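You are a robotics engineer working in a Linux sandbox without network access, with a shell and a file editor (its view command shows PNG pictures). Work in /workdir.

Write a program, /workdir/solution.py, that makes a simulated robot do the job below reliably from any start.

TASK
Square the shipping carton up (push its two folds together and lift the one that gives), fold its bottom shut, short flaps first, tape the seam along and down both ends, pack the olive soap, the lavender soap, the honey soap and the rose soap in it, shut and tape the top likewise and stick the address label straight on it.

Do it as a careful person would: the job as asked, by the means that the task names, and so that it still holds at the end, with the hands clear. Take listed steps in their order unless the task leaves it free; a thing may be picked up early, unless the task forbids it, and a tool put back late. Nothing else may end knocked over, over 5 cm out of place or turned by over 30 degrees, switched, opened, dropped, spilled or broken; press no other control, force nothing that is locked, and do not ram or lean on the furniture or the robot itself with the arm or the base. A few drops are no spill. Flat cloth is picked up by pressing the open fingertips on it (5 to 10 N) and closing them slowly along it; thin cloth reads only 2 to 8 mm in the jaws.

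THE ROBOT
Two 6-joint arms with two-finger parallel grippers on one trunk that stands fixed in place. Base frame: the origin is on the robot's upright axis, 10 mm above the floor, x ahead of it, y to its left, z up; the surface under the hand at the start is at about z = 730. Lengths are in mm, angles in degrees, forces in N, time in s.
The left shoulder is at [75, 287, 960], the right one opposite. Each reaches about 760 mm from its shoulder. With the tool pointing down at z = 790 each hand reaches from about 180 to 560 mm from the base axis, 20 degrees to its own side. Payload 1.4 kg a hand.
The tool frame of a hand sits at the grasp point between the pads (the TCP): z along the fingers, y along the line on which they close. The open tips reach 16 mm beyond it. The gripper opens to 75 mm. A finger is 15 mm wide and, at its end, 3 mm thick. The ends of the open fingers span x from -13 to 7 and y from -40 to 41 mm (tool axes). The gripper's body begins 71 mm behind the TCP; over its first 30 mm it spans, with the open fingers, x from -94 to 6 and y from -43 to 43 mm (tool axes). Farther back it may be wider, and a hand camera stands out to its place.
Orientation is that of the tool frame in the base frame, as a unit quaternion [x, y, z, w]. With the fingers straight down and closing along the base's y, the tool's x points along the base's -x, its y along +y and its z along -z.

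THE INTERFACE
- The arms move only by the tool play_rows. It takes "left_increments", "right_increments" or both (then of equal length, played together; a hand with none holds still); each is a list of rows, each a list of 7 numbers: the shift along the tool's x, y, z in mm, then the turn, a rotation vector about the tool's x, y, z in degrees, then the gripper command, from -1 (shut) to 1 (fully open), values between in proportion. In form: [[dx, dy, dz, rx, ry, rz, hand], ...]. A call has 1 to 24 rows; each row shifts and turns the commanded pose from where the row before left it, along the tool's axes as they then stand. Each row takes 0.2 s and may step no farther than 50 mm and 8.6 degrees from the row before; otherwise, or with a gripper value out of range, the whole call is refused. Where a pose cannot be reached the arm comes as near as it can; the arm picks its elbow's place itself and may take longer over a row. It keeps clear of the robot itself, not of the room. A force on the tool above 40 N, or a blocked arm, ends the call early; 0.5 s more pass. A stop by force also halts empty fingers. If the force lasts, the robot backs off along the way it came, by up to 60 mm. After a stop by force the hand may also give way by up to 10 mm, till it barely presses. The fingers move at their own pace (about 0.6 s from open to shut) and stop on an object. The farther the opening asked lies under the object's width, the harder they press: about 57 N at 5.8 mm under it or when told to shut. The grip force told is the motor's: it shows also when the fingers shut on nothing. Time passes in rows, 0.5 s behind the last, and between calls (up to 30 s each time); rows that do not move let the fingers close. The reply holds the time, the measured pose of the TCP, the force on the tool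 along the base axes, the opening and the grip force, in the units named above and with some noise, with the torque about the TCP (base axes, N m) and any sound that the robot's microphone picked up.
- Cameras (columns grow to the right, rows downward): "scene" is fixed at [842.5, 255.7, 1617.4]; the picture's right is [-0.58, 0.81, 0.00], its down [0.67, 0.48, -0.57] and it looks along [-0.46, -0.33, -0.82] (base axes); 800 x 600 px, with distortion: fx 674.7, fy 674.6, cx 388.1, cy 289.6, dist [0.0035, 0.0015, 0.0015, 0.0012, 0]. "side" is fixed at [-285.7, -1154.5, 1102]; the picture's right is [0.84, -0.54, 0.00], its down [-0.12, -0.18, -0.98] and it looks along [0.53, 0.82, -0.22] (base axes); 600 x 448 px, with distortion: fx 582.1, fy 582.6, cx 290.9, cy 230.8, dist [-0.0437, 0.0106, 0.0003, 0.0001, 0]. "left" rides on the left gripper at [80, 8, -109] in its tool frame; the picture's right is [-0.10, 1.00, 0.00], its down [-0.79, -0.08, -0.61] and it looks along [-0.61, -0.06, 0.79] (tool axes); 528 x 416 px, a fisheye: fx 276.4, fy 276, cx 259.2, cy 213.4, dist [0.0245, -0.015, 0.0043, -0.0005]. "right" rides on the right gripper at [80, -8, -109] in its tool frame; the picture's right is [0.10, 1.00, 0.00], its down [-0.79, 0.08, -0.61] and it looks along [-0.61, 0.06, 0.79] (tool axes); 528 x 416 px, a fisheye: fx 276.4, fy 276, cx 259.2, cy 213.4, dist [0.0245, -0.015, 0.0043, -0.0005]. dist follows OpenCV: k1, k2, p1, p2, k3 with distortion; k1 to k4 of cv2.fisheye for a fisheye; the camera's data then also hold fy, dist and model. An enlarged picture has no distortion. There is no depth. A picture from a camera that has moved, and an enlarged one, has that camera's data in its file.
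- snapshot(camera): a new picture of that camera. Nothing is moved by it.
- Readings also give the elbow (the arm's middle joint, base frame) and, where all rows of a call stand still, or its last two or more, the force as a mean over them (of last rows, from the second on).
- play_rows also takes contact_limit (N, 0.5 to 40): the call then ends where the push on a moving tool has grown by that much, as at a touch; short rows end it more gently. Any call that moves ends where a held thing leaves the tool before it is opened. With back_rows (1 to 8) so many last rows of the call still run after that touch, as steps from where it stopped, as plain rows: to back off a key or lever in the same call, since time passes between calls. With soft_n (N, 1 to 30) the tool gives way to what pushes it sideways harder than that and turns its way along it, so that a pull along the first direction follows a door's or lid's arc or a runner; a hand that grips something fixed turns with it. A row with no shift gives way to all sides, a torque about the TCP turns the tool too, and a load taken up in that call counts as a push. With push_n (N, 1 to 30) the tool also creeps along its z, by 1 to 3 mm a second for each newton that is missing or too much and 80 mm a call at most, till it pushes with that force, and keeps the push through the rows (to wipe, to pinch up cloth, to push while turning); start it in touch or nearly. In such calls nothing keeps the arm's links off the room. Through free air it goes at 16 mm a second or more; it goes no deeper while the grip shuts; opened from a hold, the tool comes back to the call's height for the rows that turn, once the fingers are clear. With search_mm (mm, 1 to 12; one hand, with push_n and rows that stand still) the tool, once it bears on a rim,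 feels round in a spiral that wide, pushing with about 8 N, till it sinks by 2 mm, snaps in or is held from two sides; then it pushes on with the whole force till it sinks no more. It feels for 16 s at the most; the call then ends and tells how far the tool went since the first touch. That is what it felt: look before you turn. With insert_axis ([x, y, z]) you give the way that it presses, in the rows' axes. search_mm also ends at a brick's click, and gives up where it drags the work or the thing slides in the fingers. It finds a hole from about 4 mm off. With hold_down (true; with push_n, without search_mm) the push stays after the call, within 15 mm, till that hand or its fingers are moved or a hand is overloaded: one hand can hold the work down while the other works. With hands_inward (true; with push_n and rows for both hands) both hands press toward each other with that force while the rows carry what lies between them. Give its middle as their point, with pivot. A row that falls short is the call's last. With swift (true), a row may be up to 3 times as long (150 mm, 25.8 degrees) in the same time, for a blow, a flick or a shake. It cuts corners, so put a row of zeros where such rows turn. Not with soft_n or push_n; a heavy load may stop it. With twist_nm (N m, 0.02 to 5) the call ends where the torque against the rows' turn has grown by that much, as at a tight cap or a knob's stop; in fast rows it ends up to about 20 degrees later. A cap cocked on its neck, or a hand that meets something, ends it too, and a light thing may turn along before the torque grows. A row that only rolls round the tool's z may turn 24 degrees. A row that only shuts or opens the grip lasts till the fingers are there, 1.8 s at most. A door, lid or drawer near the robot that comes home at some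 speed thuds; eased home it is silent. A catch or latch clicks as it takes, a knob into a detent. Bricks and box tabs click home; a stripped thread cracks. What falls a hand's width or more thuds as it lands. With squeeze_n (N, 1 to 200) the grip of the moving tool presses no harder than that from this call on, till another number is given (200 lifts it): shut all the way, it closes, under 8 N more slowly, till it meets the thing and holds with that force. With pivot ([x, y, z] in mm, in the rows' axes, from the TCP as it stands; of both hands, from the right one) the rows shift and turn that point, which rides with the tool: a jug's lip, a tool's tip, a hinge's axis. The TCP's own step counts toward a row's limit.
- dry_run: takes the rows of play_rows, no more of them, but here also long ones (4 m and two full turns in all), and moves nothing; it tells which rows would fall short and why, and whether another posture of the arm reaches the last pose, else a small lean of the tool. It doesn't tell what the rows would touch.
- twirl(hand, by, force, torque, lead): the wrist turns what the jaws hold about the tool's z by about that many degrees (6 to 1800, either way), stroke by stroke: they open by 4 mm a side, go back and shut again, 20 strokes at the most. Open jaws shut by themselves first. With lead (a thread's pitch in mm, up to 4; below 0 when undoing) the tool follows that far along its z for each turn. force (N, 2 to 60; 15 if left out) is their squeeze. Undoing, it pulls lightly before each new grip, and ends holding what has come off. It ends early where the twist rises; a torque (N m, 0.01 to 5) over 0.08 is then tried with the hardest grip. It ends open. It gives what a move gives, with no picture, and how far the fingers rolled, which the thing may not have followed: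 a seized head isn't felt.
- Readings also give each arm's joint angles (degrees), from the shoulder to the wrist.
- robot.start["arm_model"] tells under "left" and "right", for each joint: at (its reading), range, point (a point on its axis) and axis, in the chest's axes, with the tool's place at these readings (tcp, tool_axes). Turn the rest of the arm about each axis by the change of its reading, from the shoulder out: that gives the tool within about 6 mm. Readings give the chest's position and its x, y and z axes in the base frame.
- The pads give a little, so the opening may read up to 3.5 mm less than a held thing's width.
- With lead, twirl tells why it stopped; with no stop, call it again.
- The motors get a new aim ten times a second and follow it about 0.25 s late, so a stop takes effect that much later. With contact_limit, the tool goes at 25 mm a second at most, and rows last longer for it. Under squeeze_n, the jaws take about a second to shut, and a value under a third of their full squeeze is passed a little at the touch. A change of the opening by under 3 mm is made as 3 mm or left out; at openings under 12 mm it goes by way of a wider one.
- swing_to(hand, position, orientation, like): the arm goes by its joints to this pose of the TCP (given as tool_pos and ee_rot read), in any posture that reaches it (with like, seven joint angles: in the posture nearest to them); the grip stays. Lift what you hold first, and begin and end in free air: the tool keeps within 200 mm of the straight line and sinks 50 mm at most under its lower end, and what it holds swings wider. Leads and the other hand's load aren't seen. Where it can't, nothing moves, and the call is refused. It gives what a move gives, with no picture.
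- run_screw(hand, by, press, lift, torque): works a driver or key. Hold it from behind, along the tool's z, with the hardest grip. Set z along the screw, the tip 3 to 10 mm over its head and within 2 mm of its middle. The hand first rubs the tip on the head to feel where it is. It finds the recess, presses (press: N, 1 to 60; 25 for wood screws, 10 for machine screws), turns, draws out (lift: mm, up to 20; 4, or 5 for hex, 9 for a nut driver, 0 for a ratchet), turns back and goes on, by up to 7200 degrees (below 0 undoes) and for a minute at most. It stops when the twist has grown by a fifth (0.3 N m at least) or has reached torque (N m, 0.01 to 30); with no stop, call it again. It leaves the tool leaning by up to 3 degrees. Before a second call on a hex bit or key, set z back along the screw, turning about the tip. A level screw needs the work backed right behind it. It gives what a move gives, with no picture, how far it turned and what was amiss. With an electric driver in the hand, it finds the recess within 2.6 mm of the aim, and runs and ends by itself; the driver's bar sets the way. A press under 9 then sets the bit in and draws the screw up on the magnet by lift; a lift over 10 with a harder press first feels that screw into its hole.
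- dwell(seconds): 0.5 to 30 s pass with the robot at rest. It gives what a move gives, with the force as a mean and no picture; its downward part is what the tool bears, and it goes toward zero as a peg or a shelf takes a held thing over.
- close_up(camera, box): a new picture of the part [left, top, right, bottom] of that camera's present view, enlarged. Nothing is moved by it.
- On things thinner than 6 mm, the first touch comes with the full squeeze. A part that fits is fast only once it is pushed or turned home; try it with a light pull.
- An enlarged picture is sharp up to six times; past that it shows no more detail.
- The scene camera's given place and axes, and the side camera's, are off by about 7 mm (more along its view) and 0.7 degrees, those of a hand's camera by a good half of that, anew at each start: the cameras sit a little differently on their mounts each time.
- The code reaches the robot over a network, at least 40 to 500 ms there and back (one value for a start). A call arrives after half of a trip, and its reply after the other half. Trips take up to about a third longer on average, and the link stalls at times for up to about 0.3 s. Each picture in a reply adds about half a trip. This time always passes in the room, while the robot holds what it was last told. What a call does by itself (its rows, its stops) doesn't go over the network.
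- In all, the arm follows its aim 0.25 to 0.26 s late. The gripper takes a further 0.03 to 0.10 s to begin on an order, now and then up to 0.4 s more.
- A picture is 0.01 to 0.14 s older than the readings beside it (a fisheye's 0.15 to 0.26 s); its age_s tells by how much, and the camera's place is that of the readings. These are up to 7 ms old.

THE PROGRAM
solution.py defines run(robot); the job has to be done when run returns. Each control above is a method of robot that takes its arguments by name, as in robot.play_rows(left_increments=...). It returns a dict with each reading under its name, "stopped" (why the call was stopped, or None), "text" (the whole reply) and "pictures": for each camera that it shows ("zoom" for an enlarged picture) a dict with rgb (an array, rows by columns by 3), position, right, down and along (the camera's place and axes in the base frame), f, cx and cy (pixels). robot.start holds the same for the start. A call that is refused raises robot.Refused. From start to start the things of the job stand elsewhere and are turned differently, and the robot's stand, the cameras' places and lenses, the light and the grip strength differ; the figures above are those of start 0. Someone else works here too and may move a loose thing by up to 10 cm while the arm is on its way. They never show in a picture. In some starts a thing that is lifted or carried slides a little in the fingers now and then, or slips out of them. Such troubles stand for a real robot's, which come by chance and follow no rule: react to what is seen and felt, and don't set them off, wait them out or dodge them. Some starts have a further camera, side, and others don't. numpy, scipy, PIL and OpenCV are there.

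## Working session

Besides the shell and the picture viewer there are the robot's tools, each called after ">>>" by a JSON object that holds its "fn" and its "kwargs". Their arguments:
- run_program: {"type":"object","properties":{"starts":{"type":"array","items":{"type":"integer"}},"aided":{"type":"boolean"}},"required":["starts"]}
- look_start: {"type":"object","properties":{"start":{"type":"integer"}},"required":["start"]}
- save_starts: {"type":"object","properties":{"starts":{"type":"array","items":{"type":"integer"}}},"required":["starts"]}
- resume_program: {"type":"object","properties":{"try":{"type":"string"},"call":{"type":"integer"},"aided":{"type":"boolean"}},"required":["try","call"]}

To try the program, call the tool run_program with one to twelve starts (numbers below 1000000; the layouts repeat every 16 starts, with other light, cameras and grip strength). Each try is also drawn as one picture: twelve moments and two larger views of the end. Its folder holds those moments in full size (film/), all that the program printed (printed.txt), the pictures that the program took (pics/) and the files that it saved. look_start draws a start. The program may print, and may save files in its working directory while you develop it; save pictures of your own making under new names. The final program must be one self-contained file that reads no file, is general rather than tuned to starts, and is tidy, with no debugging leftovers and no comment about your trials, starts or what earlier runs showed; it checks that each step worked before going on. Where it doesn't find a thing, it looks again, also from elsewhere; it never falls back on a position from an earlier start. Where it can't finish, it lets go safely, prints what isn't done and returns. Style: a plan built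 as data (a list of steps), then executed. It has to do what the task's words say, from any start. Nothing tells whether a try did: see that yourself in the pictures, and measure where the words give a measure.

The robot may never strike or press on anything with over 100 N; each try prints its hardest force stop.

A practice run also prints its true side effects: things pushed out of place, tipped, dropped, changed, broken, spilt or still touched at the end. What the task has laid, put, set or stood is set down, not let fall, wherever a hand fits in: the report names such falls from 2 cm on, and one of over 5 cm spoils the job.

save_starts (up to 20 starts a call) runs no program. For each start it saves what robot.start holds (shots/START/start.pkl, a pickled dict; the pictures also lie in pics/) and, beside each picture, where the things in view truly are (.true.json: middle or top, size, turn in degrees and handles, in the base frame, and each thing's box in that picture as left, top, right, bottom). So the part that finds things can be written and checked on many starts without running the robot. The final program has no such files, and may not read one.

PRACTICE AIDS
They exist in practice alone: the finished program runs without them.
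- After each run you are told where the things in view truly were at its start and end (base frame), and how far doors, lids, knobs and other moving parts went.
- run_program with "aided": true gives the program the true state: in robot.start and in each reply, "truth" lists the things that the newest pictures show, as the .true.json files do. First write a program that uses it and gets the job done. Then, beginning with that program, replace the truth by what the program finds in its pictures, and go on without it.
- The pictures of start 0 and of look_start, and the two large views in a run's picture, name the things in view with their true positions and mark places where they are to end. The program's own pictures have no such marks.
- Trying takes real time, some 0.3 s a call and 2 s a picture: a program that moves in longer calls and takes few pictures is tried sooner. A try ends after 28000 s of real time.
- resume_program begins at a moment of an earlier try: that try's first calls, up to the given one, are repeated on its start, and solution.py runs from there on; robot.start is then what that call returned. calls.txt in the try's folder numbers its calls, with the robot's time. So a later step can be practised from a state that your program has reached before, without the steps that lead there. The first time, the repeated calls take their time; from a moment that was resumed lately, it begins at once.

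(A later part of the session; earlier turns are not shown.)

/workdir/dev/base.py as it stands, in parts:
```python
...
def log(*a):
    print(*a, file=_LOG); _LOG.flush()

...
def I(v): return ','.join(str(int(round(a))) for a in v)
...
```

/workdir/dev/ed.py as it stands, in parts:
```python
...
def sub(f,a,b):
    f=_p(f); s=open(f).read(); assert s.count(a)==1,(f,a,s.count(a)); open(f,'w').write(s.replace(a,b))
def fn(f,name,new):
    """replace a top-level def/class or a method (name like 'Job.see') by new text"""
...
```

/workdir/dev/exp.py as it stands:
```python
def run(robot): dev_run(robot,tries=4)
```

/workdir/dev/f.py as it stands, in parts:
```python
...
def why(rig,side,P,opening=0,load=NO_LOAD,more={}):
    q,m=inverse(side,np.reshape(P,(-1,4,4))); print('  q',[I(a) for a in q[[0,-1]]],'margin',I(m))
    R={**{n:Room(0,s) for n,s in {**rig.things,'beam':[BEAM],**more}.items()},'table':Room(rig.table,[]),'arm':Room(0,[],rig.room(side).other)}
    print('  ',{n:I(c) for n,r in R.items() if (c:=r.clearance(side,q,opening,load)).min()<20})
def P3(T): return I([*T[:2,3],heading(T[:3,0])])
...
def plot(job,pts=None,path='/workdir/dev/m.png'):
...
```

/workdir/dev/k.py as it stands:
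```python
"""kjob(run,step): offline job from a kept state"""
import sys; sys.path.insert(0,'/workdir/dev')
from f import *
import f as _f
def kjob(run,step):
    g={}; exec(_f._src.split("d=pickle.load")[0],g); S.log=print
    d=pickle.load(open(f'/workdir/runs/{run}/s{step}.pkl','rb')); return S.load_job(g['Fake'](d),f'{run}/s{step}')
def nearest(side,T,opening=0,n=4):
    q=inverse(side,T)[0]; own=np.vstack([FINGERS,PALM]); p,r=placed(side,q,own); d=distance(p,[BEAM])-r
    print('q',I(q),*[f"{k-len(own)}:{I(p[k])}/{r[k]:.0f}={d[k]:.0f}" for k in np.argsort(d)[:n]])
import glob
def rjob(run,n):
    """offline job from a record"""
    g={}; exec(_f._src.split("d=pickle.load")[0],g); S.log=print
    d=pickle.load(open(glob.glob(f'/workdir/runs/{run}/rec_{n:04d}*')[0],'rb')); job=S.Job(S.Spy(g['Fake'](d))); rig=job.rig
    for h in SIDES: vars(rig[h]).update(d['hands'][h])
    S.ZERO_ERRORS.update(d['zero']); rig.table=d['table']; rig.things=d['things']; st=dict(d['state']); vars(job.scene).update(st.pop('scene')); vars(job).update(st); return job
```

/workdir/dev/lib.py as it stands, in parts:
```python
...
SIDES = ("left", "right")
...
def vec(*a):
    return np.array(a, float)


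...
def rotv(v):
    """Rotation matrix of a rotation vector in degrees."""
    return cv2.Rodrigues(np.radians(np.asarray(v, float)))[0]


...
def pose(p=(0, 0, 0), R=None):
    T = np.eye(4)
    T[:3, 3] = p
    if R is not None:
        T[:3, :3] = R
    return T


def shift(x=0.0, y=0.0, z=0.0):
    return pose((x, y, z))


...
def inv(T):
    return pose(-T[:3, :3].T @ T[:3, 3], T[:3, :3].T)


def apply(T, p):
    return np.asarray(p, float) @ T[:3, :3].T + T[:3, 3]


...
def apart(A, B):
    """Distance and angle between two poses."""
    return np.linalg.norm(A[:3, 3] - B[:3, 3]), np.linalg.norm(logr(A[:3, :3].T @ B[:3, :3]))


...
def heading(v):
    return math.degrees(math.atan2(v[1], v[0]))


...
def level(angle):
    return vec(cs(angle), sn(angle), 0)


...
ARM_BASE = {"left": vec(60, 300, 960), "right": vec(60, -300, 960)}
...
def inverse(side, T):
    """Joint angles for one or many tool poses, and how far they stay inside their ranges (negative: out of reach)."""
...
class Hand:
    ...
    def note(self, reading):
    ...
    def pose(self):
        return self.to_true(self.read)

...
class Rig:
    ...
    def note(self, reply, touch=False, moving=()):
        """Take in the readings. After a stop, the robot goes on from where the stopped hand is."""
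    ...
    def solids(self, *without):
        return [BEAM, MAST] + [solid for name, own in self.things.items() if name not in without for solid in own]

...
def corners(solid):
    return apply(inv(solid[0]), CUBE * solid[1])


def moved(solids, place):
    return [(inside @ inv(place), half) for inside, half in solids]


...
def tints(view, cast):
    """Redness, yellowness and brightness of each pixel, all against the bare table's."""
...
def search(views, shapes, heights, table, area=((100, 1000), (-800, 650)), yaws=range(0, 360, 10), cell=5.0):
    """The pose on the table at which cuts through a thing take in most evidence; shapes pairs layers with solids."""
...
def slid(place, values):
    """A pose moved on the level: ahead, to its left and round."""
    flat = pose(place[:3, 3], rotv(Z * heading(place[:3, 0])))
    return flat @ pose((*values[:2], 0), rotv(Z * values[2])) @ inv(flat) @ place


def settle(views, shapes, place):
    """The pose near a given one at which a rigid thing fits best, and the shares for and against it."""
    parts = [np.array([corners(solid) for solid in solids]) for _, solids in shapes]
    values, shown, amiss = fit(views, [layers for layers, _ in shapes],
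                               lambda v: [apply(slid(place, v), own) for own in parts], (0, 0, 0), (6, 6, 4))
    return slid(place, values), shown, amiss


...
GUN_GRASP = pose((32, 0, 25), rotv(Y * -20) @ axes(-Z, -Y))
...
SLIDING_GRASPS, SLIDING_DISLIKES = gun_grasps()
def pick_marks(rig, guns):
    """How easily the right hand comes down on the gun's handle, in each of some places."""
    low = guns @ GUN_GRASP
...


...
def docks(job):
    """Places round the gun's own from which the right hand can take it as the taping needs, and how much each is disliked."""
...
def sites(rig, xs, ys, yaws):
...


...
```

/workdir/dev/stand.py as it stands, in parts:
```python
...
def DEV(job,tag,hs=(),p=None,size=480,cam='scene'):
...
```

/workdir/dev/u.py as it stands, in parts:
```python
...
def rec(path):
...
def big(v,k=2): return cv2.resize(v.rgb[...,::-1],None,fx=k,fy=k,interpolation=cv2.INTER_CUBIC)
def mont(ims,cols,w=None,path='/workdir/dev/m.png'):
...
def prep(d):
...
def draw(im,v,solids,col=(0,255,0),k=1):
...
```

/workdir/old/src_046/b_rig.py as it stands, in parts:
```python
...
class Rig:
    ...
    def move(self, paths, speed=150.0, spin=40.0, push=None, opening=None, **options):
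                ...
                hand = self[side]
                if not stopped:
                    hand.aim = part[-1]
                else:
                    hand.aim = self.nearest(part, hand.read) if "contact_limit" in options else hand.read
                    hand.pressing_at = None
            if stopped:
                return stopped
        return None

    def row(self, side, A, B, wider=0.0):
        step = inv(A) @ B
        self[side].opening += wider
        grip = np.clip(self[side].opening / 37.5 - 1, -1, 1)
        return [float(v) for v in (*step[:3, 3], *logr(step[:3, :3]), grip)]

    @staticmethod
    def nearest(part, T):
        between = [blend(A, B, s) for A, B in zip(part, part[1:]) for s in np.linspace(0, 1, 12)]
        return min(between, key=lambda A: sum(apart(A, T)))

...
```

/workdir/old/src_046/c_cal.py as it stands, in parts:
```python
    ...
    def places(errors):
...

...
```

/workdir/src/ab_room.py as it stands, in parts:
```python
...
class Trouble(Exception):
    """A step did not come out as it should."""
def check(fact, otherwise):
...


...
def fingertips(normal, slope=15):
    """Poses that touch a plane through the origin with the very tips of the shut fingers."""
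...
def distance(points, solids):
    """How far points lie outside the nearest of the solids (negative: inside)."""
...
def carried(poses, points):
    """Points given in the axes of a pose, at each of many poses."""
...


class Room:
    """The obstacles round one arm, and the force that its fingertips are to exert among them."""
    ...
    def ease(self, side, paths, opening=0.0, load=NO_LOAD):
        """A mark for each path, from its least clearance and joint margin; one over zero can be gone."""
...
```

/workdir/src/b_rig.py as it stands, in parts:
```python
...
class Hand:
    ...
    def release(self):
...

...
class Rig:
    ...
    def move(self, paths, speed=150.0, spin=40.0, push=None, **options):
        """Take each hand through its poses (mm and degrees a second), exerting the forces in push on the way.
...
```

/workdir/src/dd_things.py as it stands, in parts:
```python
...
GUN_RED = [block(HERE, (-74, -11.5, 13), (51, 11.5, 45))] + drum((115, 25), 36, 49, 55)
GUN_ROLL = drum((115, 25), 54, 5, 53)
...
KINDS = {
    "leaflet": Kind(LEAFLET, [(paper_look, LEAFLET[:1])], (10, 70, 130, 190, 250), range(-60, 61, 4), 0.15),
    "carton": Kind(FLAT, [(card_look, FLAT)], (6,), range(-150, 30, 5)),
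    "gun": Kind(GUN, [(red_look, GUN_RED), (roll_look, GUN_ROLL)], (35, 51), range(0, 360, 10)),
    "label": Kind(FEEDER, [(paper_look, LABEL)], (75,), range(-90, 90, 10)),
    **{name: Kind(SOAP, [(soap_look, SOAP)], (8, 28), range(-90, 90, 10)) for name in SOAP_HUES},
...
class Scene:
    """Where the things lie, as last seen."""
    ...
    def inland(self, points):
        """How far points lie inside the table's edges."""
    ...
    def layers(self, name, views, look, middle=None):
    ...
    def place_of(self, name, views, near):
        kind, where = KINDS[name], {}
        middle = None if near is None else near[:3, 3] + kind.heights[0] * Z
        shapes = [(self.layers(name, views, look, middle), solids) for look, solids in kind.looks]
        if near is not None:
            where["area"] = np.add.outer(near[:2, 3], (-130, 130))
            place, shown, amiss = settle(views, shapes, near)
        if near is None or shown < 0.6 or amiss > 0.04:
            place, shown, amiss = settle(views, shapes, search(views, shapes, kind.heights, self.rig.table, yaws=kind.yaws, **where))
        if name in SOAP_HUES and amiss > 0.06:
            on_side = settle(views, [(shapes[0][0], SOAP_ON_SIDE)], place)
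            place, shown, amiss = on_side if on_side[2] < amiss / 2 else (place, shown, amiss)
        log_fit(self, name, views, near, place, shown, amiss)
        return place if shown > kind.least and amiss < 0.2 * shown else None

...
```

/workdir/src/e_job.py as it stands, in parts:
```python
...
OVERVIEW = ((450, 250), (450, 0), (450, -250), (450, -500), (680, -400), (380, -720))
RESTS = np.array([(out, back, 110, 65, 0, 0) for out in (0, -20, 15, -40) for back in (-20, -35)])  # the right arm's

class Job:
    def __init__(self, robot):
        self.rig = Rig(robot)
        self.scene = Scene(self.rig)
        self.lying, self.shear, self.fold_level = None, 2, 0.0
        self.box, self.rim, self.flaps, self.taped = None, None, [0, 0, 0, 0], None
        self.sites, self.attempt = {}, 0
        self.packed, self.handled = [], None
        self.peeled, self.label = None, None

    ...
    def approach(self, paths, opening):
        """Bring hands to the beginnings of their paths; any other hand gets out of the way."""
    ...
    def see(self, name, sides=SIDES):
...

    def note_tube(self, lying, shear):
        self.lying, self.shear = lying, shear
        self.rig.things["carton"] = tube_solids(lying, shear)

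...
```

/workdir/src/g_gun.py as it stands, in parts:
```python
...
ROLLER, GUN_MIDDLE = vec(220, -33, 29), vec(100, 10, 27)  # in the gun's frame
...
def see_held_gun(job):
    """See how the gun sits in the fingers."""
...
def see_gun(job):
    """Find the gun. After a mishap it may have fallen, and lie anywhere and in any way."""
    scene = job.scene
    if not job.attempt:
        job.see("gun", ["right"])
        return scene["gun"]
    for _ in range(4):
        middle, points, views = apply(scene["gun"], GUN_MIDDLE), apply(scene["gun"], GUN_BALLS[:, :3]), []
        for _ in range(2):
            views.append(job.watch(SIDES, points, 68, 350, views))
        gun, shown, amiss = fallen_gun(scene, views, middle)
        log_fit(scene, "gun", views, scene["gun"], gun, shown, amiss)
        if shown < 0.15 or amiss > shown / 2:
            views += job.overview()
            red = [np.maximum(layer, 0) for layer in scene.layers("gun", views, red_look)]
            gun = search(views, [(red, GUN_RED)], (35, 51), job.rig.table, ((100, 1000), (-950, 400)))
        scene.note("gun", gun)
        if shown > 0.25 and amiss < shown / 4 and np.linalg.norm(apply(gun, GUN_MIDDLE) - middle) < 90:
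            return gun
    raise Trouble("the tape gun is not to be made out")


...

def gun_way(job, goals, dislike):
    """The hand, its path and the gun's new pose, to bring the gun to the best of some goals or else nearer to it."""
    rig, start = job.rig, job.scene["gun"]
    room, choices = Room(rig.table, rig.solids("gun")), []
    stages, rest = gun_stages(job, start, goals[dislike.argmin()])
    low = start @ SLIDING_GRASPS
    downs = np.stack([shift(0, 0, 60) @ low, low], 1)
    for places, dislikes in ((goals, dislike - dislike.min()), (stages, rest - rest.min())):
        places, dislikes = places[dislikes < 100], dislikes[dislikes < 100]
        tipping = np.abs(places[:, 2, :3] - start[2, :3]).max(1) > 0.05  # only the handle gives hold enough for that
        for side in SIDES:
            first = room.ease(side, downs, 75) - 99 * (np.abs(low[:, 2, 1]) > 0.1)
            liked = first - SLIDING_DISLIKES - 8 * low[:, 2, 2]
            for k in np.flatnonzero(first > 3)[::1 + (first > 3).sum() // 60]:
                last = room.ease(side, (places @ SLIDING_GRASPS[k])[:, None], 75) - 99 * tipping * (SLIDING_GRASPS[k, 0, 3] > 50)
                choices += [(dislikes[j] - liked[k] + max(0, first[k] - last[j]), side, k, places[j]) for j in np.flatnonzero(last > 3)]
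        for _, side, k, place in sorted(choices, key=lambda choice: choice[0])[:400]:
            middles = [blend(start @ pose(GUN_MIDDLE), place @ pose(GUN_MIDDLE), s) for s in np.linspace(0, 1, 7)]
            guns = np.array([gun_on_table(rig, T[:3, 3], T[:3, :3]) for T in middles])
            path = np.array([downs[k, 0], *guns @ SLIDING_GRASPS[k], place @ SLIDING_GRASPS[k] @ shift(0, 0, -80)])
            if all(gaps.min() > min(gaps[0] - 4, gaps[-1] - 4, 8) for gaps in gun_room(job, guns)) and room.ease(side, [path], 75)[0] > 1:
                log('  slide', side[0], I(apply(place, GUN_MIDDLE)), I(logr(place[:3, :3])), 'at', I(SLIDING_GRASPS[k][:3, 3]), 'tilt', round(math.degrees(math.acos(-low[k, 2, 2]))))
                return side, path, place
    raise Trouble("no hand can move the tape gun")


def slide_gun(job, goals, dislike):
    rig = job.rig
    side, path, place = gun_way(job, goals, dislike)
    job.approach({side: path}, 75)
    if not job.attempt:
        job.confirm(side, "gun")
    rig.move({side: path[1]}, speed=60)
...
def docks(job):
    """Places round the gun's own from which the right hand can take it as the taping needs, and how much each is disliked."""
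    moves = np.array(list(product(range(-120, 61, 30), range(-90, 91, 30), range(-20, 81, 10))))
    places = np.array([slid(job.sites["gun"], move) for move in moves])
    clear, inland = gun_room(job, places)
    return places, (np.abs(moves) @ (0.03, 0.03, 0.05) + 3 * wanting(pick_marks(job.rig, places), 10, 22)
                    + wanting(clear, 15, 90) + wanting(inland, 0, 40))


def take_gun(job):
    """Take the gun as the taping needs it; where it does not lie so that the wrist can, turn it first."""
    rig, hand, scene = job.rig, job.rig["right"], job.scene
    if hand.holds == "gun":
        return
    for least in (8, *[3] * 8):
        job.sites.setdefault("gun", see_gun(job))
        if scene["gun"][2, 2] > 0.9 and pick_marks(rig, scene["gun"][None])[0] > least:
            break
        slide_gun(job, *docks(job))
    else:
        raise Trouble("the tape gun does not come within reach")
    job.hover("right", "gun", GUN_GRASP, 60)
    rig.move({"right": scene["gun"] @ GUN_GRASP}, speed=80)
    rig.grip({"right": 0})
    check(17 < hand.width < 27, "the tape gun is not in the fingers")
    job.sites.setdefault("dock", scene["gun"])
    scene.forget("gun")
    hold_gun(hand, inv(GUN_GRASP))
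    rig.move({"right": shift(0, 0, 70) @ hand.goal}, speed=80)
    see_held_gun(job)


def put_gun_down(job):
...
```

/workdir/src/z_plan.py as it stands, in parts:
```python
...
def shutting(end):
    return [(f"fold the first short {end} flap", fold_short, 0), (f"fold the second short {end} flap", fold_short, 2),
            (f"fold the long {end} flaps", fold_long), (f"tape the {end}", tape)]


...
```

```bash
cd /workdir; cat src/i_soap.py; cat src/b_rig.py | sed -n 60,262p
```

```text
# ---------------------------------------------------------------- the soaps

SOAPS = tuple(SOAP_HUES)
SOAP_OUTLINE = np.array([(x, y, 16) for x in (-44, 0, 44) for y in (-26.5, 0, 26.5)])
SOAP_BALLS = np.array([(x, y, 16, 17) for x in (-30, 0, 30) for y in (-12, 12)])
BERTHS = [shift(0, 0, z) @ turn(Z, way) @ shift(54, 0, 0) for z in (8, 41) for way in (0, 180)]  # two piles of two
TINTS_INSIDE = np.array([(-0.06, 0.4), (0.13, -0.3), (0.16, 0.58), (0.29, -0.03), (0.18, 0.25), (0.33, 0.38), (0, 0)])
HALF_TURNS = np.array([HERE, turn(Z, 180)])
CANTS = vec(0, -8, 8, -15, 15)
PITCHES = (0, -15, -30, -45, 15)


def soap_grasp(pitch, along=0, height=25):
    return pose((along, 0, height), rotv(Y * -pitch) @ axes(-Z, -Y))


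PACK_GRASP = soap_grasp(19, -13, 28)


def canted(grasp, cants=CANTS):
    return np.array([turn(X, cant, (0, 0, 20)) @ grasp for cant in cants])


def grasp_marks(room, side, soaps, grasp):
    """A grasp from either end and with the jaws level or a little canted, and a mark for each at each of some soaps."""
    grasps = (HALF_TURNS[:, None] @ canted(grasp)).reshape(-1, 4, 4)
    low = (np.reshape(soaps, (-1, 1, 4, 4)) @ grasps).reshape(-1, 4, 4)
    marks = room.ease(side, np.stack([shift(0, 0, 60) @ low, low], 1), 68).reshape(-1, len(grasps))
    return grasps, np.where(marks < 2, -99, marks - np.tile(np.abs(CANTS), 2) / 2)


def topple_soap(job, side, name):
    """Tip a soap that stands on its side between the fingers onto its face, toward where there is more room."""
    rig, soap = job.rig, job.scene[name]

    def space_at(way):
        outline = apply(soap @ shift(0, 50 * way), SOAP_OUTLINE)
        return min(distance(outline, rig.solids(name)).min(), job.scene.inland(outline).min())

    way = max((1, -1), key=space_at)
    rig.grip({side: 75})
    rig.move({side: [pose(way * y * soap[:3, 1] + z * Z) @ rig[side].goal for y, z in ((0, 30), (19, 30), (66, 44), (66, 80))]}, speed=50)
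    job.scene.note(name, soap @ shift(0, 45 * way))


def carry_soap(job, side, name, grasp, level_grasp, low, above):
    rig, hand = job.rig, job.rig[side]
    job.free(OTHER[side], [job.scene[name] @ grasp, low, shift(0, 0, above) @ low])
    job.hover(side, name, grasp, 68)
    rig.move({side: job.scene[name] @ grasp}, speed=80)
    rig.grip({side: 0}, squeeze=35)
    if 27 < hand.width < 44:
        topple_soap(job, side, name)
        raise Trouble(f"the {name} soap stood on its side")
    check(48 < hand.width < 62, f"the {name} soap is not in the fingers")
    job.scene.forget(name)
    hand.take(name, inv(level_grasp), 1.6, (0, 0, 16), SOAP_BALLS)
    rig.move({side: shift(0, 0, 50) @ hand.goal}, speed=100)
    leave_soap(job, side, low, above)


def leave_soap(job, side, low, above):
    rig, hand = job.rig, job.rig[side]
    rig.travel(side, shift(0, 0, above) @ low)
    check(hand.width > 45, f"the {hand.holds} soap has slipped from the fingers")
    rig.move({side: shift(0, 0, 20) @ low}, speed=110)
    rig.move({side: low}, speed=40)
    DEV(job, 'leave', (), low[:3, 3], 400)
    hand.release()
    rig.grip({side: 62})
    rig.move({side: shift(0, 0, above) @ low}, speed=120)


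def put_soap_back(job, side):
    rig, name = job.rig, job.rig[side].holds
    grasps, marks = grasp_marks(Room(rig.table, rig.solids(name)), side, job.scene[name], inv(rig[side].held))
    leave_soap(job, side, shift(0, 0, 1.5) @ job.scene[name] @ grasps[marks.argmax()], 50)
    job.scene.note(name, job.scene[name])


def free_spots(job, name, zones=(), slack=0):
    """Places within the left hand's reach where a soap has room, outside some zones; the nearest come first."""
    rig = job.rig
    middles = grid(np.arange(200, 700, 20), np.arange(-450, 560, 20), rig.table).reshape(-1, 3)
    spots = np.array([pose(p, R) for R in (rotv(Z * yaw) for yaw in range(-90, 90, 20)) for p in middles])
    spots = spots[from_base("left", spots) < 620]
    outlines = carried(spots, SOAP_OUTLINE)
    spots = spots[(distance(outlines, rig.solids(name)).min(1) > max(25 - slack, 14))
                  & (distance(outlines, zones).min(1) > 12 - 1.3 * slack) & (job.scene.inland(outlines).min(1) > max(25 - slack, 14))]
    return spots[np.argsort(np.linalg.norm((spots - job.scene[name])[:, :2, 3], axis=1))[:900]]


def within_reach(job, side, name):
    room = Room(job.rig.table, job.rig.solids(name))
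    return any(grasp_marks(room, side, job.scene[name], soap_grasp(pitch))[1].max() > -50 for pitch in PITCHES)


def shift_way(job, name, spots, worth):
    """The hand, its pitch and grasps, and the best of some places that it can bring a soap to; None if there is none."""
    rig, most, best = job.rig, -np.inf, None
    room = Room(rig.table, rig.solids(name))
    for side, pitch in product(SIDES, PITCHES):
        grasps, first = grasp_marks(room, side, job.scene[name], soap_grasp(pitch))
        order = np.argsort(-worth)
        order = order[inverse(side, spots[order, None] @ grasps[::len(CANTS)])[1].max(1) > 8][:80]
        if first.max() < -50 or not len(order):
            continue
        marks = grasp_marks(room, side, spots[order], soap_grasp(pitch))[1]
        marks = np.where(marks < -50, -np.inf, marks + first.max() + worth[order, None] - abs(pitch) / 15)
        if marks.max() > most:
            k, way = np.unravel_index(marks.argmax(), marks.shape)
            most, best = marks.max(), (side, pitch, grasps[first.argmax()], grasps[way], spots[order[k]])
    return best


def shift_soap(job, name, side, pitch, take, put, spot):
    log('  shift', name, side[0], '->', I(spot[:2, 3]), pitch)
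    carry_soap(job, side, name, take, soap_grasp(pitch), shift(0, 0, 1.5) @ spot @ put, 50)
    job.scene.note(name, spot)


def left_marks(job, name, spots, grasp):
    return grasp_marks(Room(job.rig.table, job.rig.solids(name)), "left", spots, grasp)[1].max(1, initial=-99)


def fetch_soap(job, name, grasp):
    """Lay a soap where the left hand can take it with some grasp."""
    spots = free_spots(job, name)
    marks = left_marks(job, name, spots, grasp)
    way = shift_way(job, name, spots[marks > 8], (marks - np.linspace(0, 5, len(spots)))[marks > 8])
    check(way, f"no hand can move the {name} soap")
    shift_soap(job, name, *way)


PACKINGS = np.array(list(product((19, 14, 24), range(-20, 21, 4), range(-12, 13, 4))))  # pitch, cant, off the middle
PACK_POSES = np.array([[shift(0, y, 1.5 + 22 * abs(sn(cant))) @ berth @ canted(soap_grasp(pitch, -13, 28), [cant])[0]
                        for pitch, cant, y in PACKINGS] for berth in BERTHS])


def berth_pose(rig, box, k, least=-8):
    """The grasp with which a soap is set down in the carton, and the tool's pose then."""
    low = box @ PACK_POSES[k]
    sides = wall_solids(box, RIM_UPRIGHT) + carton_solids(box, RIM_UPRIGHT, (-4, -4, -4, -4))[1:]
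    marks = Room(rig.table, rig.solids("carton", *SOAPS) + sides).ease("left", np.stack([shift(0, 0, 130) @ low, low], 1), 62)
    best = (marks - np.abs(PACKINGS - (19, 0, 0)) @ (0.1, 0.5, 0.33)).argmax()
    if least < 0: log('  berth', I(PACKINGS[best]), round(marks[best]))
    check(marks[best] > least, "no hand has a clear way to the carton's floor")
    return soap_grasp(PACKINGS[best, 0], -13, 28), low[best]


def colour_inside(job, name, view):
    """The area between the carton's walls that is more like one soap in colour than like the others or the card."""
    points = apply(job.box, grid(range(-100, 101, 4), range(-64, 65, 4), 60))
    seen = np.stack([view.sample(points, tint) * view.sample(points, view.clear) for tint in view.tints[:2]], -1)
    return 16 * (np.linalg.norm(seen[..., None, :] - TINTS_INSIDE, axis=-1).argmin(-1) == SOAPS.index(name)).sum()


def note_packed(job):
    """The soap that was last in the hand counts as packed if it shows in the carton, or else nowhere on the table."""
    name = job.handled
    if name and (colour_inside(job, name, job.see_carton(["left"])[-1]) > 1800 or not job.seek(name)):
        job.scene.forget(name)
        job.packed.append(name)
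    job.handled = None


def pack(job, count):
    """Pack the next soap: the first on the list, unless that one could not be taken."""
    rig, scene = job.rig, job.scene
    note_packed(job)
    if len(job.packed) >= count:
        return
    left = [name for name in SOAPS if name not in job.packed]
    name = left[max(0, job.attempt - 2) % len(left)]
    job.see(name)
    room = Room(rig.table, rig.solids(name))
    grasp, low = berth_pose(rig, job.box, len(job.packed))
    if grasp_marks(room, "left", scene[name], grasp)[1].max() < 3:
        fetch_soap(job, name, grasp)
    grasps, marks = grasp_marks(room, "left", scene[name], grasp)
    check(marks.max() > -50, f"no hand can take the {name} soap")
    job.handled = name
    carry_soap(job, "left", name, grasps[marks.argmax()], grasp, low, rig.table + 220 - low[2, 3])
    note_packed(job)
    check(name in job.packed, f"the {name} soap is not in the carton")
class Hand:
    """One arm: what it was last told, and how its true pose differs from the motors' readings."""

    def __init__(self, side, reading):
        self.side = side
        ZERO_ERRORS[side] = np.zeros(6)
        self.mount = None
        self.mount_error = self.base_error = np.eye(4)
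        self.note(reading)
        self.aim, self.astray = self.read, False
        self.pressing_at = None
        self.opening = self.width
        self.release()

    def take(self, name, held, weight, middle, balls):
        """Note a thing in the fingers: its pose in the tool's axes, and its weight, middle and bulk in its own."""
        self.holds, self.held = name, held
        self.burden = (weight * Z, apply(held, middle))
        self.load = np.c_[apply(held, balls[:, :3]), balls[:, 3]]

    def release(self):
        self.take(None, np.eye(4), 0, TIP, NO_LOAD)

    def note(self, reading):
        side = self.side
        self.joints = joints_read(side, reading)
        self.read = forward(side, self.joints)
        self.read[:3, 3] = reading[side + "_tool_pos"]
        self.force = vec(*reading.get(side + "_mean force", reading[side + "_wrist_force"]))
        self.moment = vec(*reading[side + "_moment"])
        self.width = reading[side + "_gripper_width"]

    def give_up_aim(self):
        self.aim, self.pressing_at, self.astray = self.read, None, True

    def row(self, A, B):
        step = inv(A) @ B
        return [float(v) for v in (*step[:3, 3], *logr(step[:3, :3]), np.clip(self.opening / 37.5 - 1, -1, 1))]

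    def to_true(self, T):
        q = inverse(self.side, T)[0]
        return self.base_error @ forward(self.side, q + ZERO_ERRORS[self.side] + sag(self.side, q))

    def to_read(self, T):
        q = inverse(self.side, inv(self.base_error) @ T)[0] - ZERO_ERRORS[self.side]
        return forward(self.side, np.clip(q - sag(self.side, q), JOINT_LOW - 1, JOINT_HIGH + 1))

    @property
    def pose(self):
        return self.to_true(self.read)

    @property
    def goal(self):
        return self.to_true(self.aim) if self.pressing_at is None else self.pressing_at


class Rig:
    """Moves the hands through true poses, round what is known to stand on the table, and takes pictures."""

    def __init__(self, robot):
        self.robot = robot
        self.hands = {side: Hand(side, robot.start) for side in SIDES}
        self.reply = robot.start
        self.table = 740.0
        self.things = {}

    def __getitem__(self, side):
        return self.hands[side]

    def note(self, reply, touch=False, moving=()):
        """Take in the readings. After a stop, the robot goes on from where the stopped hand is."""
        self.reply, stopped = reply, reply["stopped"]
        for hand in self.hands.values():
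            hand.note(reply)
        if stopped and not touch:
            for side in SIDES:
                self[side].astray = True
                if side in stopped or side in moving:
                    self[side].give_up_aim()
            raise Trouble(stopped)

    def solids(self, *without):
        return [BEAM, MAST] + [solid for name, own in self.things.items() if name not in without for solid in own]

    def room(self, side, *without, more=()):
        """What one hand has to keep clear of: the table, the things on it and the other arm."""
        other = self[OTHER[side]]
        return Room(self.table, self.solids(*without) + list(more), sweep(other.side, [other.pose], other.width, other.load))

    def move(self, paths, speed=150.0, spin=40.0, push=None, **options):
        """Take each hand through its poses (mm and degrees a second), exerting the forces in push on the way.

        Tells whether it ended at a touch that was asked for; any other stop is a trouble."""
        hands, ahead = [self[side] for side in paths], []
        for hand in hands:
            path = np.reshape(paths[hand.side], (-1, 4, 4))
            hand.pressing_at = path[-1]
            forces, at = (push or {}).get(hand.side, (np.zeros(3), TIP))
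            ahead.append([hand.to_read(lean(hand.side, T, [(F, at), hand.burden]))
                          for T, F in zip(path, np.broadcast_to(forces, (len(path), 3)))])
        ahead = [[own[min(k, len(own) - 1)] for own in ahead] for k in range(max(map(len, ahead)))]
        stuck = 0
        while ahead:
            aims = [[hand.aim for hand in hands]]
            for target in ahead:
                legs = list(zip(aims[-1], target))
                spans = np.array([apart(*leg) for leg in legs]) / (0.2 * min(speed, 240), 0.2 * min(spin, 42))
                n = max(1, math.ceil(spans.max() - 1e-6))
                aims += [[blend(*leg, (i + 1) / n) for leg in legs] for i in range(n)]
            done, short = self.play(hands, aims[:25], options)
            if self.reply["stopped"]:
                return True
            ahead = aims[done + 1:]
            if short:
                ahead, stuck = ahead[2:] or ahead[-1:], stuck + 1
            if stuck > 6:
                for hand in hands:
                    hand.pressing_at = hand.pose
                raise Trouble("an arm cannot follow its way")
        return False

    def play(self, hands, aims, options):
        """One call. Tells how many rows were played, and whether the last of them fell short."""
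        parts = list(zip(*aims))
        rows = {hand.side + "_increments": [hand.row(A, B) for A, B in zip(part, part[1:])] for hand, part in zip(hands, parts)}
        self.note(self.robot.play_rows(**rows, **options), "contact_limit" in options, [hand.side for hand in hands])
        short = {side: rest for side, *rest in re.findall(FELL_SHORT, self.reply["text"])}
        done = max((int(row) for row, *_ in short.values()), default=len(aims) - 1)
        for hand, part in zip(hands, parts):
            hand.aim = part[done]
            if self.reply["stopped"]:
                hand.aim, hand.pressing_at = self.nearest(part, hand.read), None
            elif hand.side in short:
                missing = vec(*short[hand.side][1:]).sum() / (sum(apart(part[done - 1], part[done])) + 1e-6)
                hand.aim, hand.astray = blend(part[done], part[done - 1], min(missing, 1)), True
        return done, bool(short)

    @staticmethod
    def nearest(part, T):
        between = [blend(A, B, s) for A, B in zip(part, part[1:]) for s in np.linspace(0, 1, 12)]
        return min(between, key=lambda A: sum(apart(A, T)))

    def swing(self, goals, **options):
        """Go through the poses by the joints."""
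        stages = {side: inverse(side, np.array([self[side].goal, *np.reshape(T, (-1, 4, 4))]))[0]
                  for side, T in goals.items()}
        paths = {side: [] for side in goals}
        for k in range(min(map(len, stages.values())) - 1):
            n, worst = 1, 1.0
            while worst >= 1:
                n = math.ceil(n * worst)
                legs = {side: forward(side, np.linspace(q[k], q[k + 1], n + 1)) for side, q in stages.items()}
                worst = max((vec(*apart(A, B)) / (45, 8)).max() for leg in legs.values() for A, B in zip(leg, leg[1:]))
            for side, leg in legs.items():
                paths[side] += list(leg[1:])
        return self.move(paths, **{"speed": 240, "spin": 42, **options})

    def travel(self, side, T, *without):
        """Go to a pose in free air by a way that is clear."""
        hand = self[side]
        self.swing({side: self.room(side, *without).route(side, hand.goal, T, max(hand.opening, hand.width), hand.load)})
        if vec(*apart(hand.pose, T)) @ (1, 2) > 40:
            hand.give_up_aim()
            raise Trouble(f"the {side} hand has not got where it should")
        if hand.astray:
            with suppress(self.robot.Refused):
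                self.note(self.robot.swing_to(hand=side, position=hand.aim[:3, 3].tolist(), like=joints_told(side, hand.joints),
                                              orientation=Rotation.from_matrix(hand.aim[:3, :3]).as_quat().tolist()))
                hand.astray = False

    def feel_table(self, side, T):
        """Lower a hand that is over a pose in which it should just touch; tells how much higher it does."""
        hand = self[side]
        for believed in (1, 3, 6, 6):  # The joints' friction may feel like a touch.
            touched = self.move({side: shift(0, 0, -14) @ T}, speed=20, contact_limit=4)
            if not touched or hand.pose[2, 3] < T[2, 3] + believed:
                break
        return hand.pose[2, 3] - T[2, 3]

    def ease_off(self, *sides):
        self.move({side: self[side].goal for side in sides}, speed=80)

    def grip(self, openings, squeeze=200):
        for side, opening in openings.items():
            self[side].opening = opening
        rows = {side + "_increments": [self[side].row(np.eye(4), np.eye(4))] * 2 for side in openings}
        self.note(self.robot.play_rows(**rows, squeeze_n=squeeze))

    def rest(self, seconds=0.5):
        self.note(self.robot.dwell(seconds=seconds))

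    def look(self, side, box=None):
        if box is None:
            picture = self.robot.snapshot(camera=side)["pictures"][side]
        else:
            picture = self.robot.close_up(camera=side, box=[int(v) for v in box])["pictures"]["zoom"]
        hand = self[side]
        read = camera_pose(picture) @ inv(hand.mount)
        view = View(picture, hand.to_true(read) @ hand.mount @ hand.mount_error)
        view.side, view.read = side, read
        view.arms = {own.side: (own.joints, own.width, NO_LOAD if own.holds == "label" else own.load)
                     for own in self.hands.values()}
        return view
```

```bash
cd /workdir/dev; cat > t38.py <<'E'
from k import *
job=rjob('080_start126',280); rig=job.rig
g=pose((170,-489,rig.table),rotv(Z*-20)); job.scene.note('gun',g); job.sites['gun']=g
print(pick_marks(rig,g[None])); low=g@GUN_GRASP; why(rig,'right',[shift(0,0,60)@low,low],60)
P,d=docks(job)
for k in np.argsort(d)[:8]: print(P3(P[k]),round(d[k],1),pick_marks(rig,P[k][None]))
room=Room(rig.table,rig.solids('gun')); low=g@SLIDING_GRASPS; first=room.ease('right',np.stack([shift(0,0,60)@low,low],1),75)-99*(np.abs(low[:,2,1])>.1)
for k in np.flatnonzero(first>3): print(I(SLIDING_GRASPS[k,:3,3]),round(first[k]),round(np.degrees(np.arccos(-low[k,2,2]))),SLIDING_DISLIKES[k],end=' | ')
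print({n:P3(p) for n,p in job.scene.places.items()})
cv2.imwrite('m.png',plot(job))
E
python3 t38.py; cat t35.py
```

```text
[-17.4]
  q ['-74,-10,157,21,16,128', '-74,9,162,-3,16,128'] margin -12,-12
   {'walls': '-35,-52', 'leaflet': '-35,-52', 'carton': '-35,-52', 'gun': '-35,-52', 'label': '-35,-52', 'olive': '-35,-52', 'lavender': '-35,-52', 'honey': '-35,-52', 'rose': '-35,-52', 'beam': '-35,-52', 'table': '-35,-52', 'arm': '-35,-52'}
139,-574,0 3.7 [22.3]
167,-584,0 5.2 [21.9]
139,-574,-10 5.3 [20.6]
139,-574,10 5.4 [22.7]
216,-538,40 6.3 [21.9]
178,-556,20 6.5 [21.8]
216,-538,30 6.6 [21.9]
167,-584,10 6.6 [22.8]
14,0,31 4 0 0.9 | 220,-32,19 23 26 9.5 | 220,-32,19 23 17 9.5 | 220,-33,19 23 8 9.5 | 220,-32,19 23 24 8.0 | 220,-33,19 23 15 8.0 | 220,-33,19 23 6 8.0 | 220,-33,19 23 3 8.0 | 220,-33,19 11 12 8.0 | 219,-32,19 23 26 9.5 | 220,-33,19 23 17 9.5 | 220,-33,19 23 8 9.5 | 220,-33,19 23 1 9.5 | 220,-33,19 9 10 9.5 | 219,-33,19 23 21 11.0 | 220,-33,19 23 12 11.0 | 220,-33,19 23 3 11.0 | 220,-33,19 20 6 11.0 | 219,-33,19 23 27 12.5 | 219,-33,19 23 18 12.5 | 220,-33,19 22 9 12.5 | 220,-33,19 22 0 12.5 | 220,-33,19 14 9 12.5 | 219,-33,19 23 27 14.0 | 219,-33,19 23 18 14.0 | 220,-33,19 21 9 14.0 | 220,-33,43 19 10 12.5 | 220,-33,43 21 1 12.5 | 220,-33,43 22 8 12.5 | 220,-34,43 21 17 12.5 | 220,-34,43 17 26 12.5 | 220,-34,43 8 35 12.5 | 220,-32,42 17 46 12.5 | 220,-32,43 22 37 12.5 | 220,-32,43 23 28 12.5 | 220,-32,43 23 19 12.5 | 220,-33,43 23 10 12.5 | 220,-33,43 23 1 12.5 | 220,-33,43 23 8 12.5 | 220,-34,43 22 17 12.5 | 220,-34,43 20 26 12.5 | 220,-34,43 8 35 12.5 | 220,-33,43 8 5 11.0 | 220,-32,43 23 40 11.0 | 220,-32,43 23 31 11.0 | 220,-32,43 23 22 11.0 | 220,-33,43 23 13 11.0 | 220,-33,43 23 4 11.0 | 220,-33,43 23 5 11.0 | 220,-33,43 20 14 11.0 | 220,-34,43 3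 23 11.0 | 219,-31,42 23 53 9.5 | 220,-32,42 23 44 9.5 | 220,-32,43 23 35 9.5 | 220,-32,43 23 26 9.5 | 220,-32,43 23 17 9.5 | 220,-33,43 23 8 9.5 | 220,-33,43 23 1 9.5 | 220,-33,43 18 10 9.5 | 219,-32,43 23 33 8.0 | 220,-32,43 23 24 8.0 | 220,-33,43 23 15 8.0 | 220,-33,43 23 6 8.0 | 220,-33,43 22 3 8.0 | 219,-32,43 23 35 9.5 | 219,-32,43 23 26 9.5 | 220,-33,43 23 17 9.5 | 220,-33,43 23 8 9.5 | 220,-33,43 22 1 9.5 | 219,-33,43 23 30 11.0 | 219,-33,43 23 21 11.0 | 220,-33,43 23 12 11.0 | 220,-33,43 23 3 11.0 | 220,-33,43 15 6 11.0 | 219,-33,43 23 36 12.5 | 219,-33,43 23 27 12.5 | 219,-33,43 23 18 12.5 | 220,-33,43 22 9 12.5 | 220,-33,43 22 0 12.5 | 220,-33,43 7 9 12.5 | 219,-33,42 23 45 14.0 | 219,-33,43 23 36 14.0 | 219,-33,43 23 27 14.0 | 219,-33,43 23 18 14.0 | 220,-33,43 22 9 14.0 | 220,-33,43 17 0 14.0 | 220,-33,43 4 9 14.0 | 218,-33,42 23 54 14.0 | 219,-33,42 23 47 15.5 | 219,-33,43 23 38 15.5 | 219,-33,43 23 29 15.5 | 219,-33,43 23 20 15.5 | 220,-33,43 23 11 15.5 | 220,-33,43 22 2 15.5 | 220,-33,43 20 7 15.5 | {'walls': '506,483,-31', 'leaflet': '650,-413,-32', 'carton': '261,-145,-116', 'gun': '170,-489,-20', 'label': '610,62,-30', 'olive': '460,290,70', 'lavender': '540,250,70', 'rose': '640,210,30', 'honey': '420,190,-30'}
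from k import *
import time
def find(s,name,*a):
    if name=='gun':
        G=s['gun']; z=G[2,2]; st=np.eye(4) if z>.5 else GUN_FALLEN[0] if z<-.5 else GUN_FALLEN[1] if G[2,1]<0 else GUN_FALLEN[2]
        s.note('gun',S.gun_on_table(s.rig,apply(G,GUN_MIDDLE),rotv(Z*heading(G[:,0]))@st[:3,:3]))
    return True
def trial(run,step,land=None,verbose=False):
    job=kjob(run,step); S.Scene.find=find; out=[]; S.log=lambda *a:out.append(' '.join(map(str,a)).strip()); job.sites['gun']=job.scene['gun']; t=time.process_time()
    if land:
        x,y,yaw,k=land; job.attempt=1; G=S.gun_on_table(job.rig,vec(x,y,0),rotv(Z*yaw)@([np.eye(4)]+GUN_FALLEN)[k][:3,:3]); job.scene.note('gun',G)
        c,i=S.gun_room(job,G[None])
        if not verbose and (c[0]<0 or i[0]<0): return
    try: S.take_gun(job); r='ok'; S.put_gun_down(job); n=len(out); S.return_gun(job)
    except S.Trouble as e: r=str(e); n=len(out)
    print(run[4:],land,'d',round(np.hypot(land[0]-60,land[1]+300)) if land else '',r,n,len(out)-n,f'{time.process_time()-t:.0f}s',*(['|'.join(out)] if verbose or r!='ok' else []),flush=True); return r
if __name__=='__main__':
  if sys.argv[1]=='real':
    trial('078_start110',11,None,True); trial('078_start96',11,None,True)
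    for run,l in (('073_start86',(745,-430,117,2)),('073_start89',(795,-322,-174,0)),('078_start99',(695,-590,131,2)),('073_start95',(227,-715,82,1))): trial(run,11,l,True)
  else:
    rng=np.random.default_rng(int(sys.argv[1])); n=0
    while n<int(sys.argv[2]):
        n+=trial('078_start'+str(rng.choice([96,97,98,99,101,102,103,104,106,109,111])),11,(int(rng.uniform(250,780)),int(rng.uniform(-720,0)),int(rng.uniform(-180,180)),int(rng.integers(4)))) is not None
```

```bash
cd /workdir; grep -n "^def \|^[A-Z_, ]* = " src/a_kin.py | cut -c1-150; grep -n "def from_base" -A4 src/*.py; grep -n "on_level" src/*.py; cat dev/fake_more.py
```

```text
13:X, Y, Z = np.eye(3)
14:SIDES = ("left", "right")
15:OTHER = {"left": "right", "right": "left"}
18:def vec(*a):
22:def unit(v):
27:def rotv(v):
32:def logr(R):
36:def pose(p=(0, 0, 0), R=None):
37:    T = np.eye(4)
44:def shift(x=0.0, y=0.0, z=0.0):
48:def turn(axis, angle, about=(0, 0, 0)):
49:    R = rotv(np.asarray(axis, float) * angle)
53:def inv(T):
57:def apply(T, p):
61:def axes(z, y):
68:def blend(A, B, s):
69:    R = A[:3, :3] @ rotv(s * logr(A[:3, :3].T @ B[:3, :3]))
73:def apart(A, B):
78:def wrap(a, period=360.0):
82:def step(value, low, high):
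86:def heading(v):
90:def yaws_of(poses):
94:def sn(angle):
98:def cs(angle):
102:def level(angle):
106:def down(yaw=0.0):
110:TIP = (0, 0, 16)
113:def touching(p, R, own=TIP):
118:ARM_BASE = {"left": vec(60, 300, 960), "right": vec(60, -300, 960)}
119:LINKS = np.array([[20, 0, 0], [0, 0, 264], [-60, 0, 245], [0, 0, 74], [0, 0, 0], [44, 0, 166.3]], float)
120:JOINT_AXES = np.array([Z, Y, Y, Y, -X, Z])
121:JOINT_LOW = vec(-148, -88, 2, -88, -88, -118)
122:JOINT_HIGH = vec(148, 118, 175, 88, 88, 118)
123:ZERO_ERRORS = {side: np.zeros(6) for side in SIDES}  # true less read joint angles; the calibration fills them in
126:def from_base(side, poses):
130:def joints_read(side, reading):
136:def joints_told(side, q):
141:def hinge(axis, angles):
144:    K = np.array([[0, -axis[2], axis[1]], [axis[2], 0, -axis[0]], [-axis[1], axis[0], 0]])
148:def chain(side, q):
155:            R = R @ hinge(JOINT_AXES[j], q[..., j])
161:def forward(side, q):
165:def inverse(side, T):
167:    R = T[..., :3, :3]
170:    R = hinge(Z, -q1) @ R
180:    R = hinge(X, q5) @ hinge(Y, -pitch) @ R
186:LINK_MASS = vec(0.15, 1.47, 0.98, 0.47, 0.40, 0.75)
187:LINK_MIDDLE = np.array([[10, 0, 0], [0, 0, 132], [-54, 0, 122], [0, 0, 55], [-35, 0, 3], [0, 0, 75]], float)
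188:JOINT_GIVE = vec(0, 0.03, 0.04, 0.28, 0.42, 0)
189:JOINT_PLAY = vec(0, 0, 0, 0.07, 0.07, 0)
192:def sag(side, q):
203:JOINT_STIFFNESS = vec(260, 200, 280, 8.5, 9, 8)
206:def leaned(side, q, loads):
214:def lean(side, T, loads):
src/a_kin.py:126:def from_base(side, poses):
src/a_kin.py-127-    return np.linalg.norm((poses[..., :3, 3] - ARM_BASE[side])[..., :2], axis=-1)
src/a_kin.py-128-
src/a_kin.py-129-
src/a_kin.py-130-def joints_read(side, reading):
src/b_rig.py:50:    def on_level(self, pixels, z):
def _seat(job,side,seat):
    job.watch([S.OTHER[side]],S.apply(job.rig[side].pose@seat,S.corners(S.SHEET)+(20,0,-30)),54,280); return S.HERE
S.label_slip=_seat
S.see_label=lambda job:job.watch(S.SIDES,S.apply(job.label,S.corners(S.SHEET)),70,280)
_pin=S.pin_label
def pin(*a):
    try: return _pin(*a)
    except S.Trouble as e: S.log('site NOPIN',e); raise
S.pin_label=pin
S.colour_inside=lambda *a:9999
```

```bash
cd /workdir; python3 - <<'E'
import sys; sys.path.insert(0,'dev')
from ed import *
sub('src/e_job.py','''RESTS = np.array(''','''RAKES = fingertips(Z, 12)
RESTS = np.array(''')
sub('src/e_job.py','''    def note_tube(self''','''    def rake(self, name, points):
        """Draw a thing that no hand can take toward the robot, with shut fingertips set down behind one of its points."""
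        rig, place = self.rig, self.scene[name]
        outline = np.vstack([corners(solid) for solid in rig.things[name]])
        rooms = [Room(rig.table, rig.solids(*without)) for without in ((), (name,))]
        for veer, point, side, behind in product((0, -35, 35), apply(place, points), SIDES, (35, 55, 75, 95)):
            way = level(heading(point - ARM_BASE[side]) + veer)
            before, after = (distance(outline - far * way, rig.solids(name)).min() for far in (0, 70))
            if after < min(before, 5) or self.scene.inland(point - 90 * way) < 10:
                continue
            paths = np.array([shift(*(point + far * way)[:2], rig.table + up)
                              for far, up in ((behind, 80), (behind, 14), (-50, 14), (-35, 14), (-35, 80))]) @ RAKES[:, None]
            paths = paths[inverse(side, paths[:, 1])[1] > 2]
            marks = np.minimum(rooms[0].ease(side, paths[:, :2]), rooms[1].ease(side, paths[:, 2:]))
            if marks.max(initial=0) > 3:
                path = paths[np.where(marks > 3, marks - 30 * paths[:, 0, 2, 2], -99).argmax()]
                log('  rake', side[0], I(point), veer, behind, 'tilt', round(math.degrees(math.acos(-path[0, 2, 2]))))
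                self.approach({side: path}, 0)
                rig.move({side: path[1:]}, speed=60)
                DEV(self, 'raked', [side], point, 420)
                return self.scene.note(name, pose(-70 * way) @ place)
        raise Trouble(f"no hand can move the {name}")

    def note_tube(self''')
sub('src/e_job.py','''        self.sites, self.attempt = {}, 0
''','''        self.sites, self.attempt, self.gun_amiss = {}, 0, False
''')
g='src/g_gun.py'
sub(g,'''    if not job.attempt:
        job.see("gun", ["right"])
        return scene["gun"]
''','''    if not job.attempt and not job.gun_amiss:
        job.see("gun", ["right"])
        return scene["gun"]
    job.gun_amiss = True
''')
sub(g,'''def gun_way(job, goals, dislike):
    """The hand, its path and the gun's new pose, to bring the gun to the best of some goals or else nearer to it."""''','''def skids(start, places):
    """How far the gun's heavy part goes sideways on the way to each of some places. Led by the roller, it only trails."""
    heel = vec(80, 10, 29)
    along = (places + start)[:, :3, :3] @ (ROLLER - heel)
    return np.abs(np.cross(along, carried(places, [heel])[:, 0] - apply(start, heel))[:, 2]) / (np.linalg.norm(along, axis=1) + 1)


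def gun_way(job, goals, dislike):
    """The hand, its path and the gun's new pose, to bring the gun to the best of some goals or nearer to it; else None."""''')
sub(g,'''        tipping = np.abs(places[:, 2, :3] - start[2, :3]).max(1) > 0.05  # only the handle gives hold enough for that
''','''        tipping = np.abs(places[:, 2, :3] - start[2, :3]).max(1) > 0.05  # only the handle gives hold enough for that
        foremost = np.where(tipping, 50, np.where((skids(start, places) > 12) & (abs(start[2, 2]) > 0.5), 200, 300))
''')
sub(g,'''- 99 * tipping * (SLIDING_GRASPS[k, 0, 3] > 50)''','''- 99 * (SLIDING_GRASPS[k, 0, 3] > foremost)''')
sub(g,'''    raise Trouble("no hand can move the tape gun")


def slide_gun(job, goals, dislike):
    rig = job.rig
    side, path, place = gun_way(job, goals, dislike)
    job.approach({side: path}, 75)
    if not job.attempt:
''','''    return None


def slide_gun(job, goals, dislike):
    rig, way = job.rig, gun_way(job, goals, dislike)
    if not way:
        job.gun_amiss = True
        return job.rake("gun", [GUN_MIDDLE, (10, 0, 29), (-45, 0, 29), ROLLER])
    side, path, place = way
    job.approach({side: path}, 75)
    if not job.gun_amiss:
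''')
sub(g,"product(range(-120, 61, 30), range(-90, 91, 30), range(-20, 81, 10))","product(range(-120, 121, 30), range(-90, 91, 30), range(-20, 81, 10))")
sub(g,'''    rig.move({"right": shift(0, 0, 70) @ hand.goal}, speed=80)
    see_held_gun(job)
''','''    rig.move({"right": shift(0, 0, 70) @ hand.goal}, speed=80)
    see_held_gun(job)
    job.gun_amiss = False
''')
fn(g,'return_gun','''def secure_gun(job):
    """Pick the gun up and lay it aside, if it has fallen."""
    if job.gun_amiss:
        take_gun(job)
        put_gun_down(job)


def return_gun(job):
    """Leave the gun as it was found."""
    moves, middle = np.array(list(product((0, -15, 15), (0, -15, 15), (0, -7, 7)))), pose(GUN_MIDDLE)
    home = job.sites["gun"] @ middle
    for allowed in (20, 24, 28, 32, 36, 40):
        if np.all(apart(see_gun(job) @ middle, home) < vec(1, 0.5) * allowed):
            return
        slide_gun(job, np.array([slid(home, move) for move in moves]) @ inv(middle), np.abs(moves) @ (0.3, 0.3, 0.6))
    raise Trouble("the tape gun does not lie as it did")
''')
sub('src/z_plan.py','''(f"tape the {end}", tape)]''','''(f"tape the {end}", tape), ("lay the tape gun aside", secure_gun)]''')
sub('src/z_plan.py','''        hand.release()
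    rig.ease_off''','''        job.gun_amiss |= hand.holds == "gun"
        hand.release()
    rig.ease_off''')
sub('src/i_soap.py','''    check(way, f"no hand can move the {name} soap")
    shift_soap''','''    if not way:
        job.rake(name, [(0, 0, 16)])
        raise Trouble(f"the {name} soap was out of reach")
    shift_soap''')
sub('src/dd_things.py','''        if near is not None:
            where["area"] = np.add.outer(near[:2, 3], (-130, 130))
            place, shown, amiss = settle(views, shapes, near)
        if near is None or shown < 0.6 or amiss > 0.04:
            place, shown, amiss = settle(views, shapes, search(views, shapes, kind.heights, self.rig.table, yaws=kind.yaws, **where))
''','''        place, shown, amiss = None, 0, 1
        if near is not None:
            where["area"] = np.add.outer(near[:2, 3], (-130, 130))
            place, shown, amiss = settle(views, shapes, near)
        if shown < 0.6 or amiss > 0.04:
            other = settle(views, shapes, search(views, shapes, kind.heights, self.rig.table, yaws=kind.yaws, **where))
            place, shown, amiss = other if other[1] - 3 * other[2] > shown - 3 * amiss + 0.05 else (place, shown, amiss)
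''')
E
grep -n "on_level" -B1 -A5 src/b_rig.py; grep -rn on_level dev/*.py | cut -c1-80| head -3; dev/mk.sh dev/exp.py; cd dev; cat > t39.py <<'E'
from u import *
d=rec('../runs/080_start126/rec_0299_gun.pkl'); V=prep(d); st=d['state']['scene']
for v in V: v.tints=tints(v,st['casts'][v.side])
rig=types.SimpleNamespace(table=d['table'],things=d['things']); sc=Scene(rig); vars(sc).update(st)
kind=KINDS['gun']; near=d['near']; shapes=[(sc.layers('gun',V,l,near[:3,3]+35*Z),s) for l,s in kind.looks]
p,a,b=settle(V,shapes,near); print(I(p[:2,3]),heading(p[:3,0]),a,b)
im=big(V[0]); draw(im,V[0],moved(GUN_RED[:1]+GUN_ROLL,near),k=2); draw(im,V[0],moved(GUN_RED[:1]+GUN_ROLL,d['place']),(0,0,255),k=2); mont([im],1,700)
E
python3 t39.py
```

```text
49-
50:    def on_level(self, pixels, z):
51-        d = self.rays(pixels)
52-        return self.place[:3, 3] + d * (z - self.place[2, 3]) / np.minimum(d[..., 2:], -1e-3)
53-
54-    def sample(self, points, image=None):
55-        """Colours (or another layer's values) seen at a 2-D array of points; zero outside the picture."""
dev/lib.py:462:    def on_level(self, pixels, z):
167,-500 -18.99999999999999 0.35274657539978116 0.002473288484368817
```

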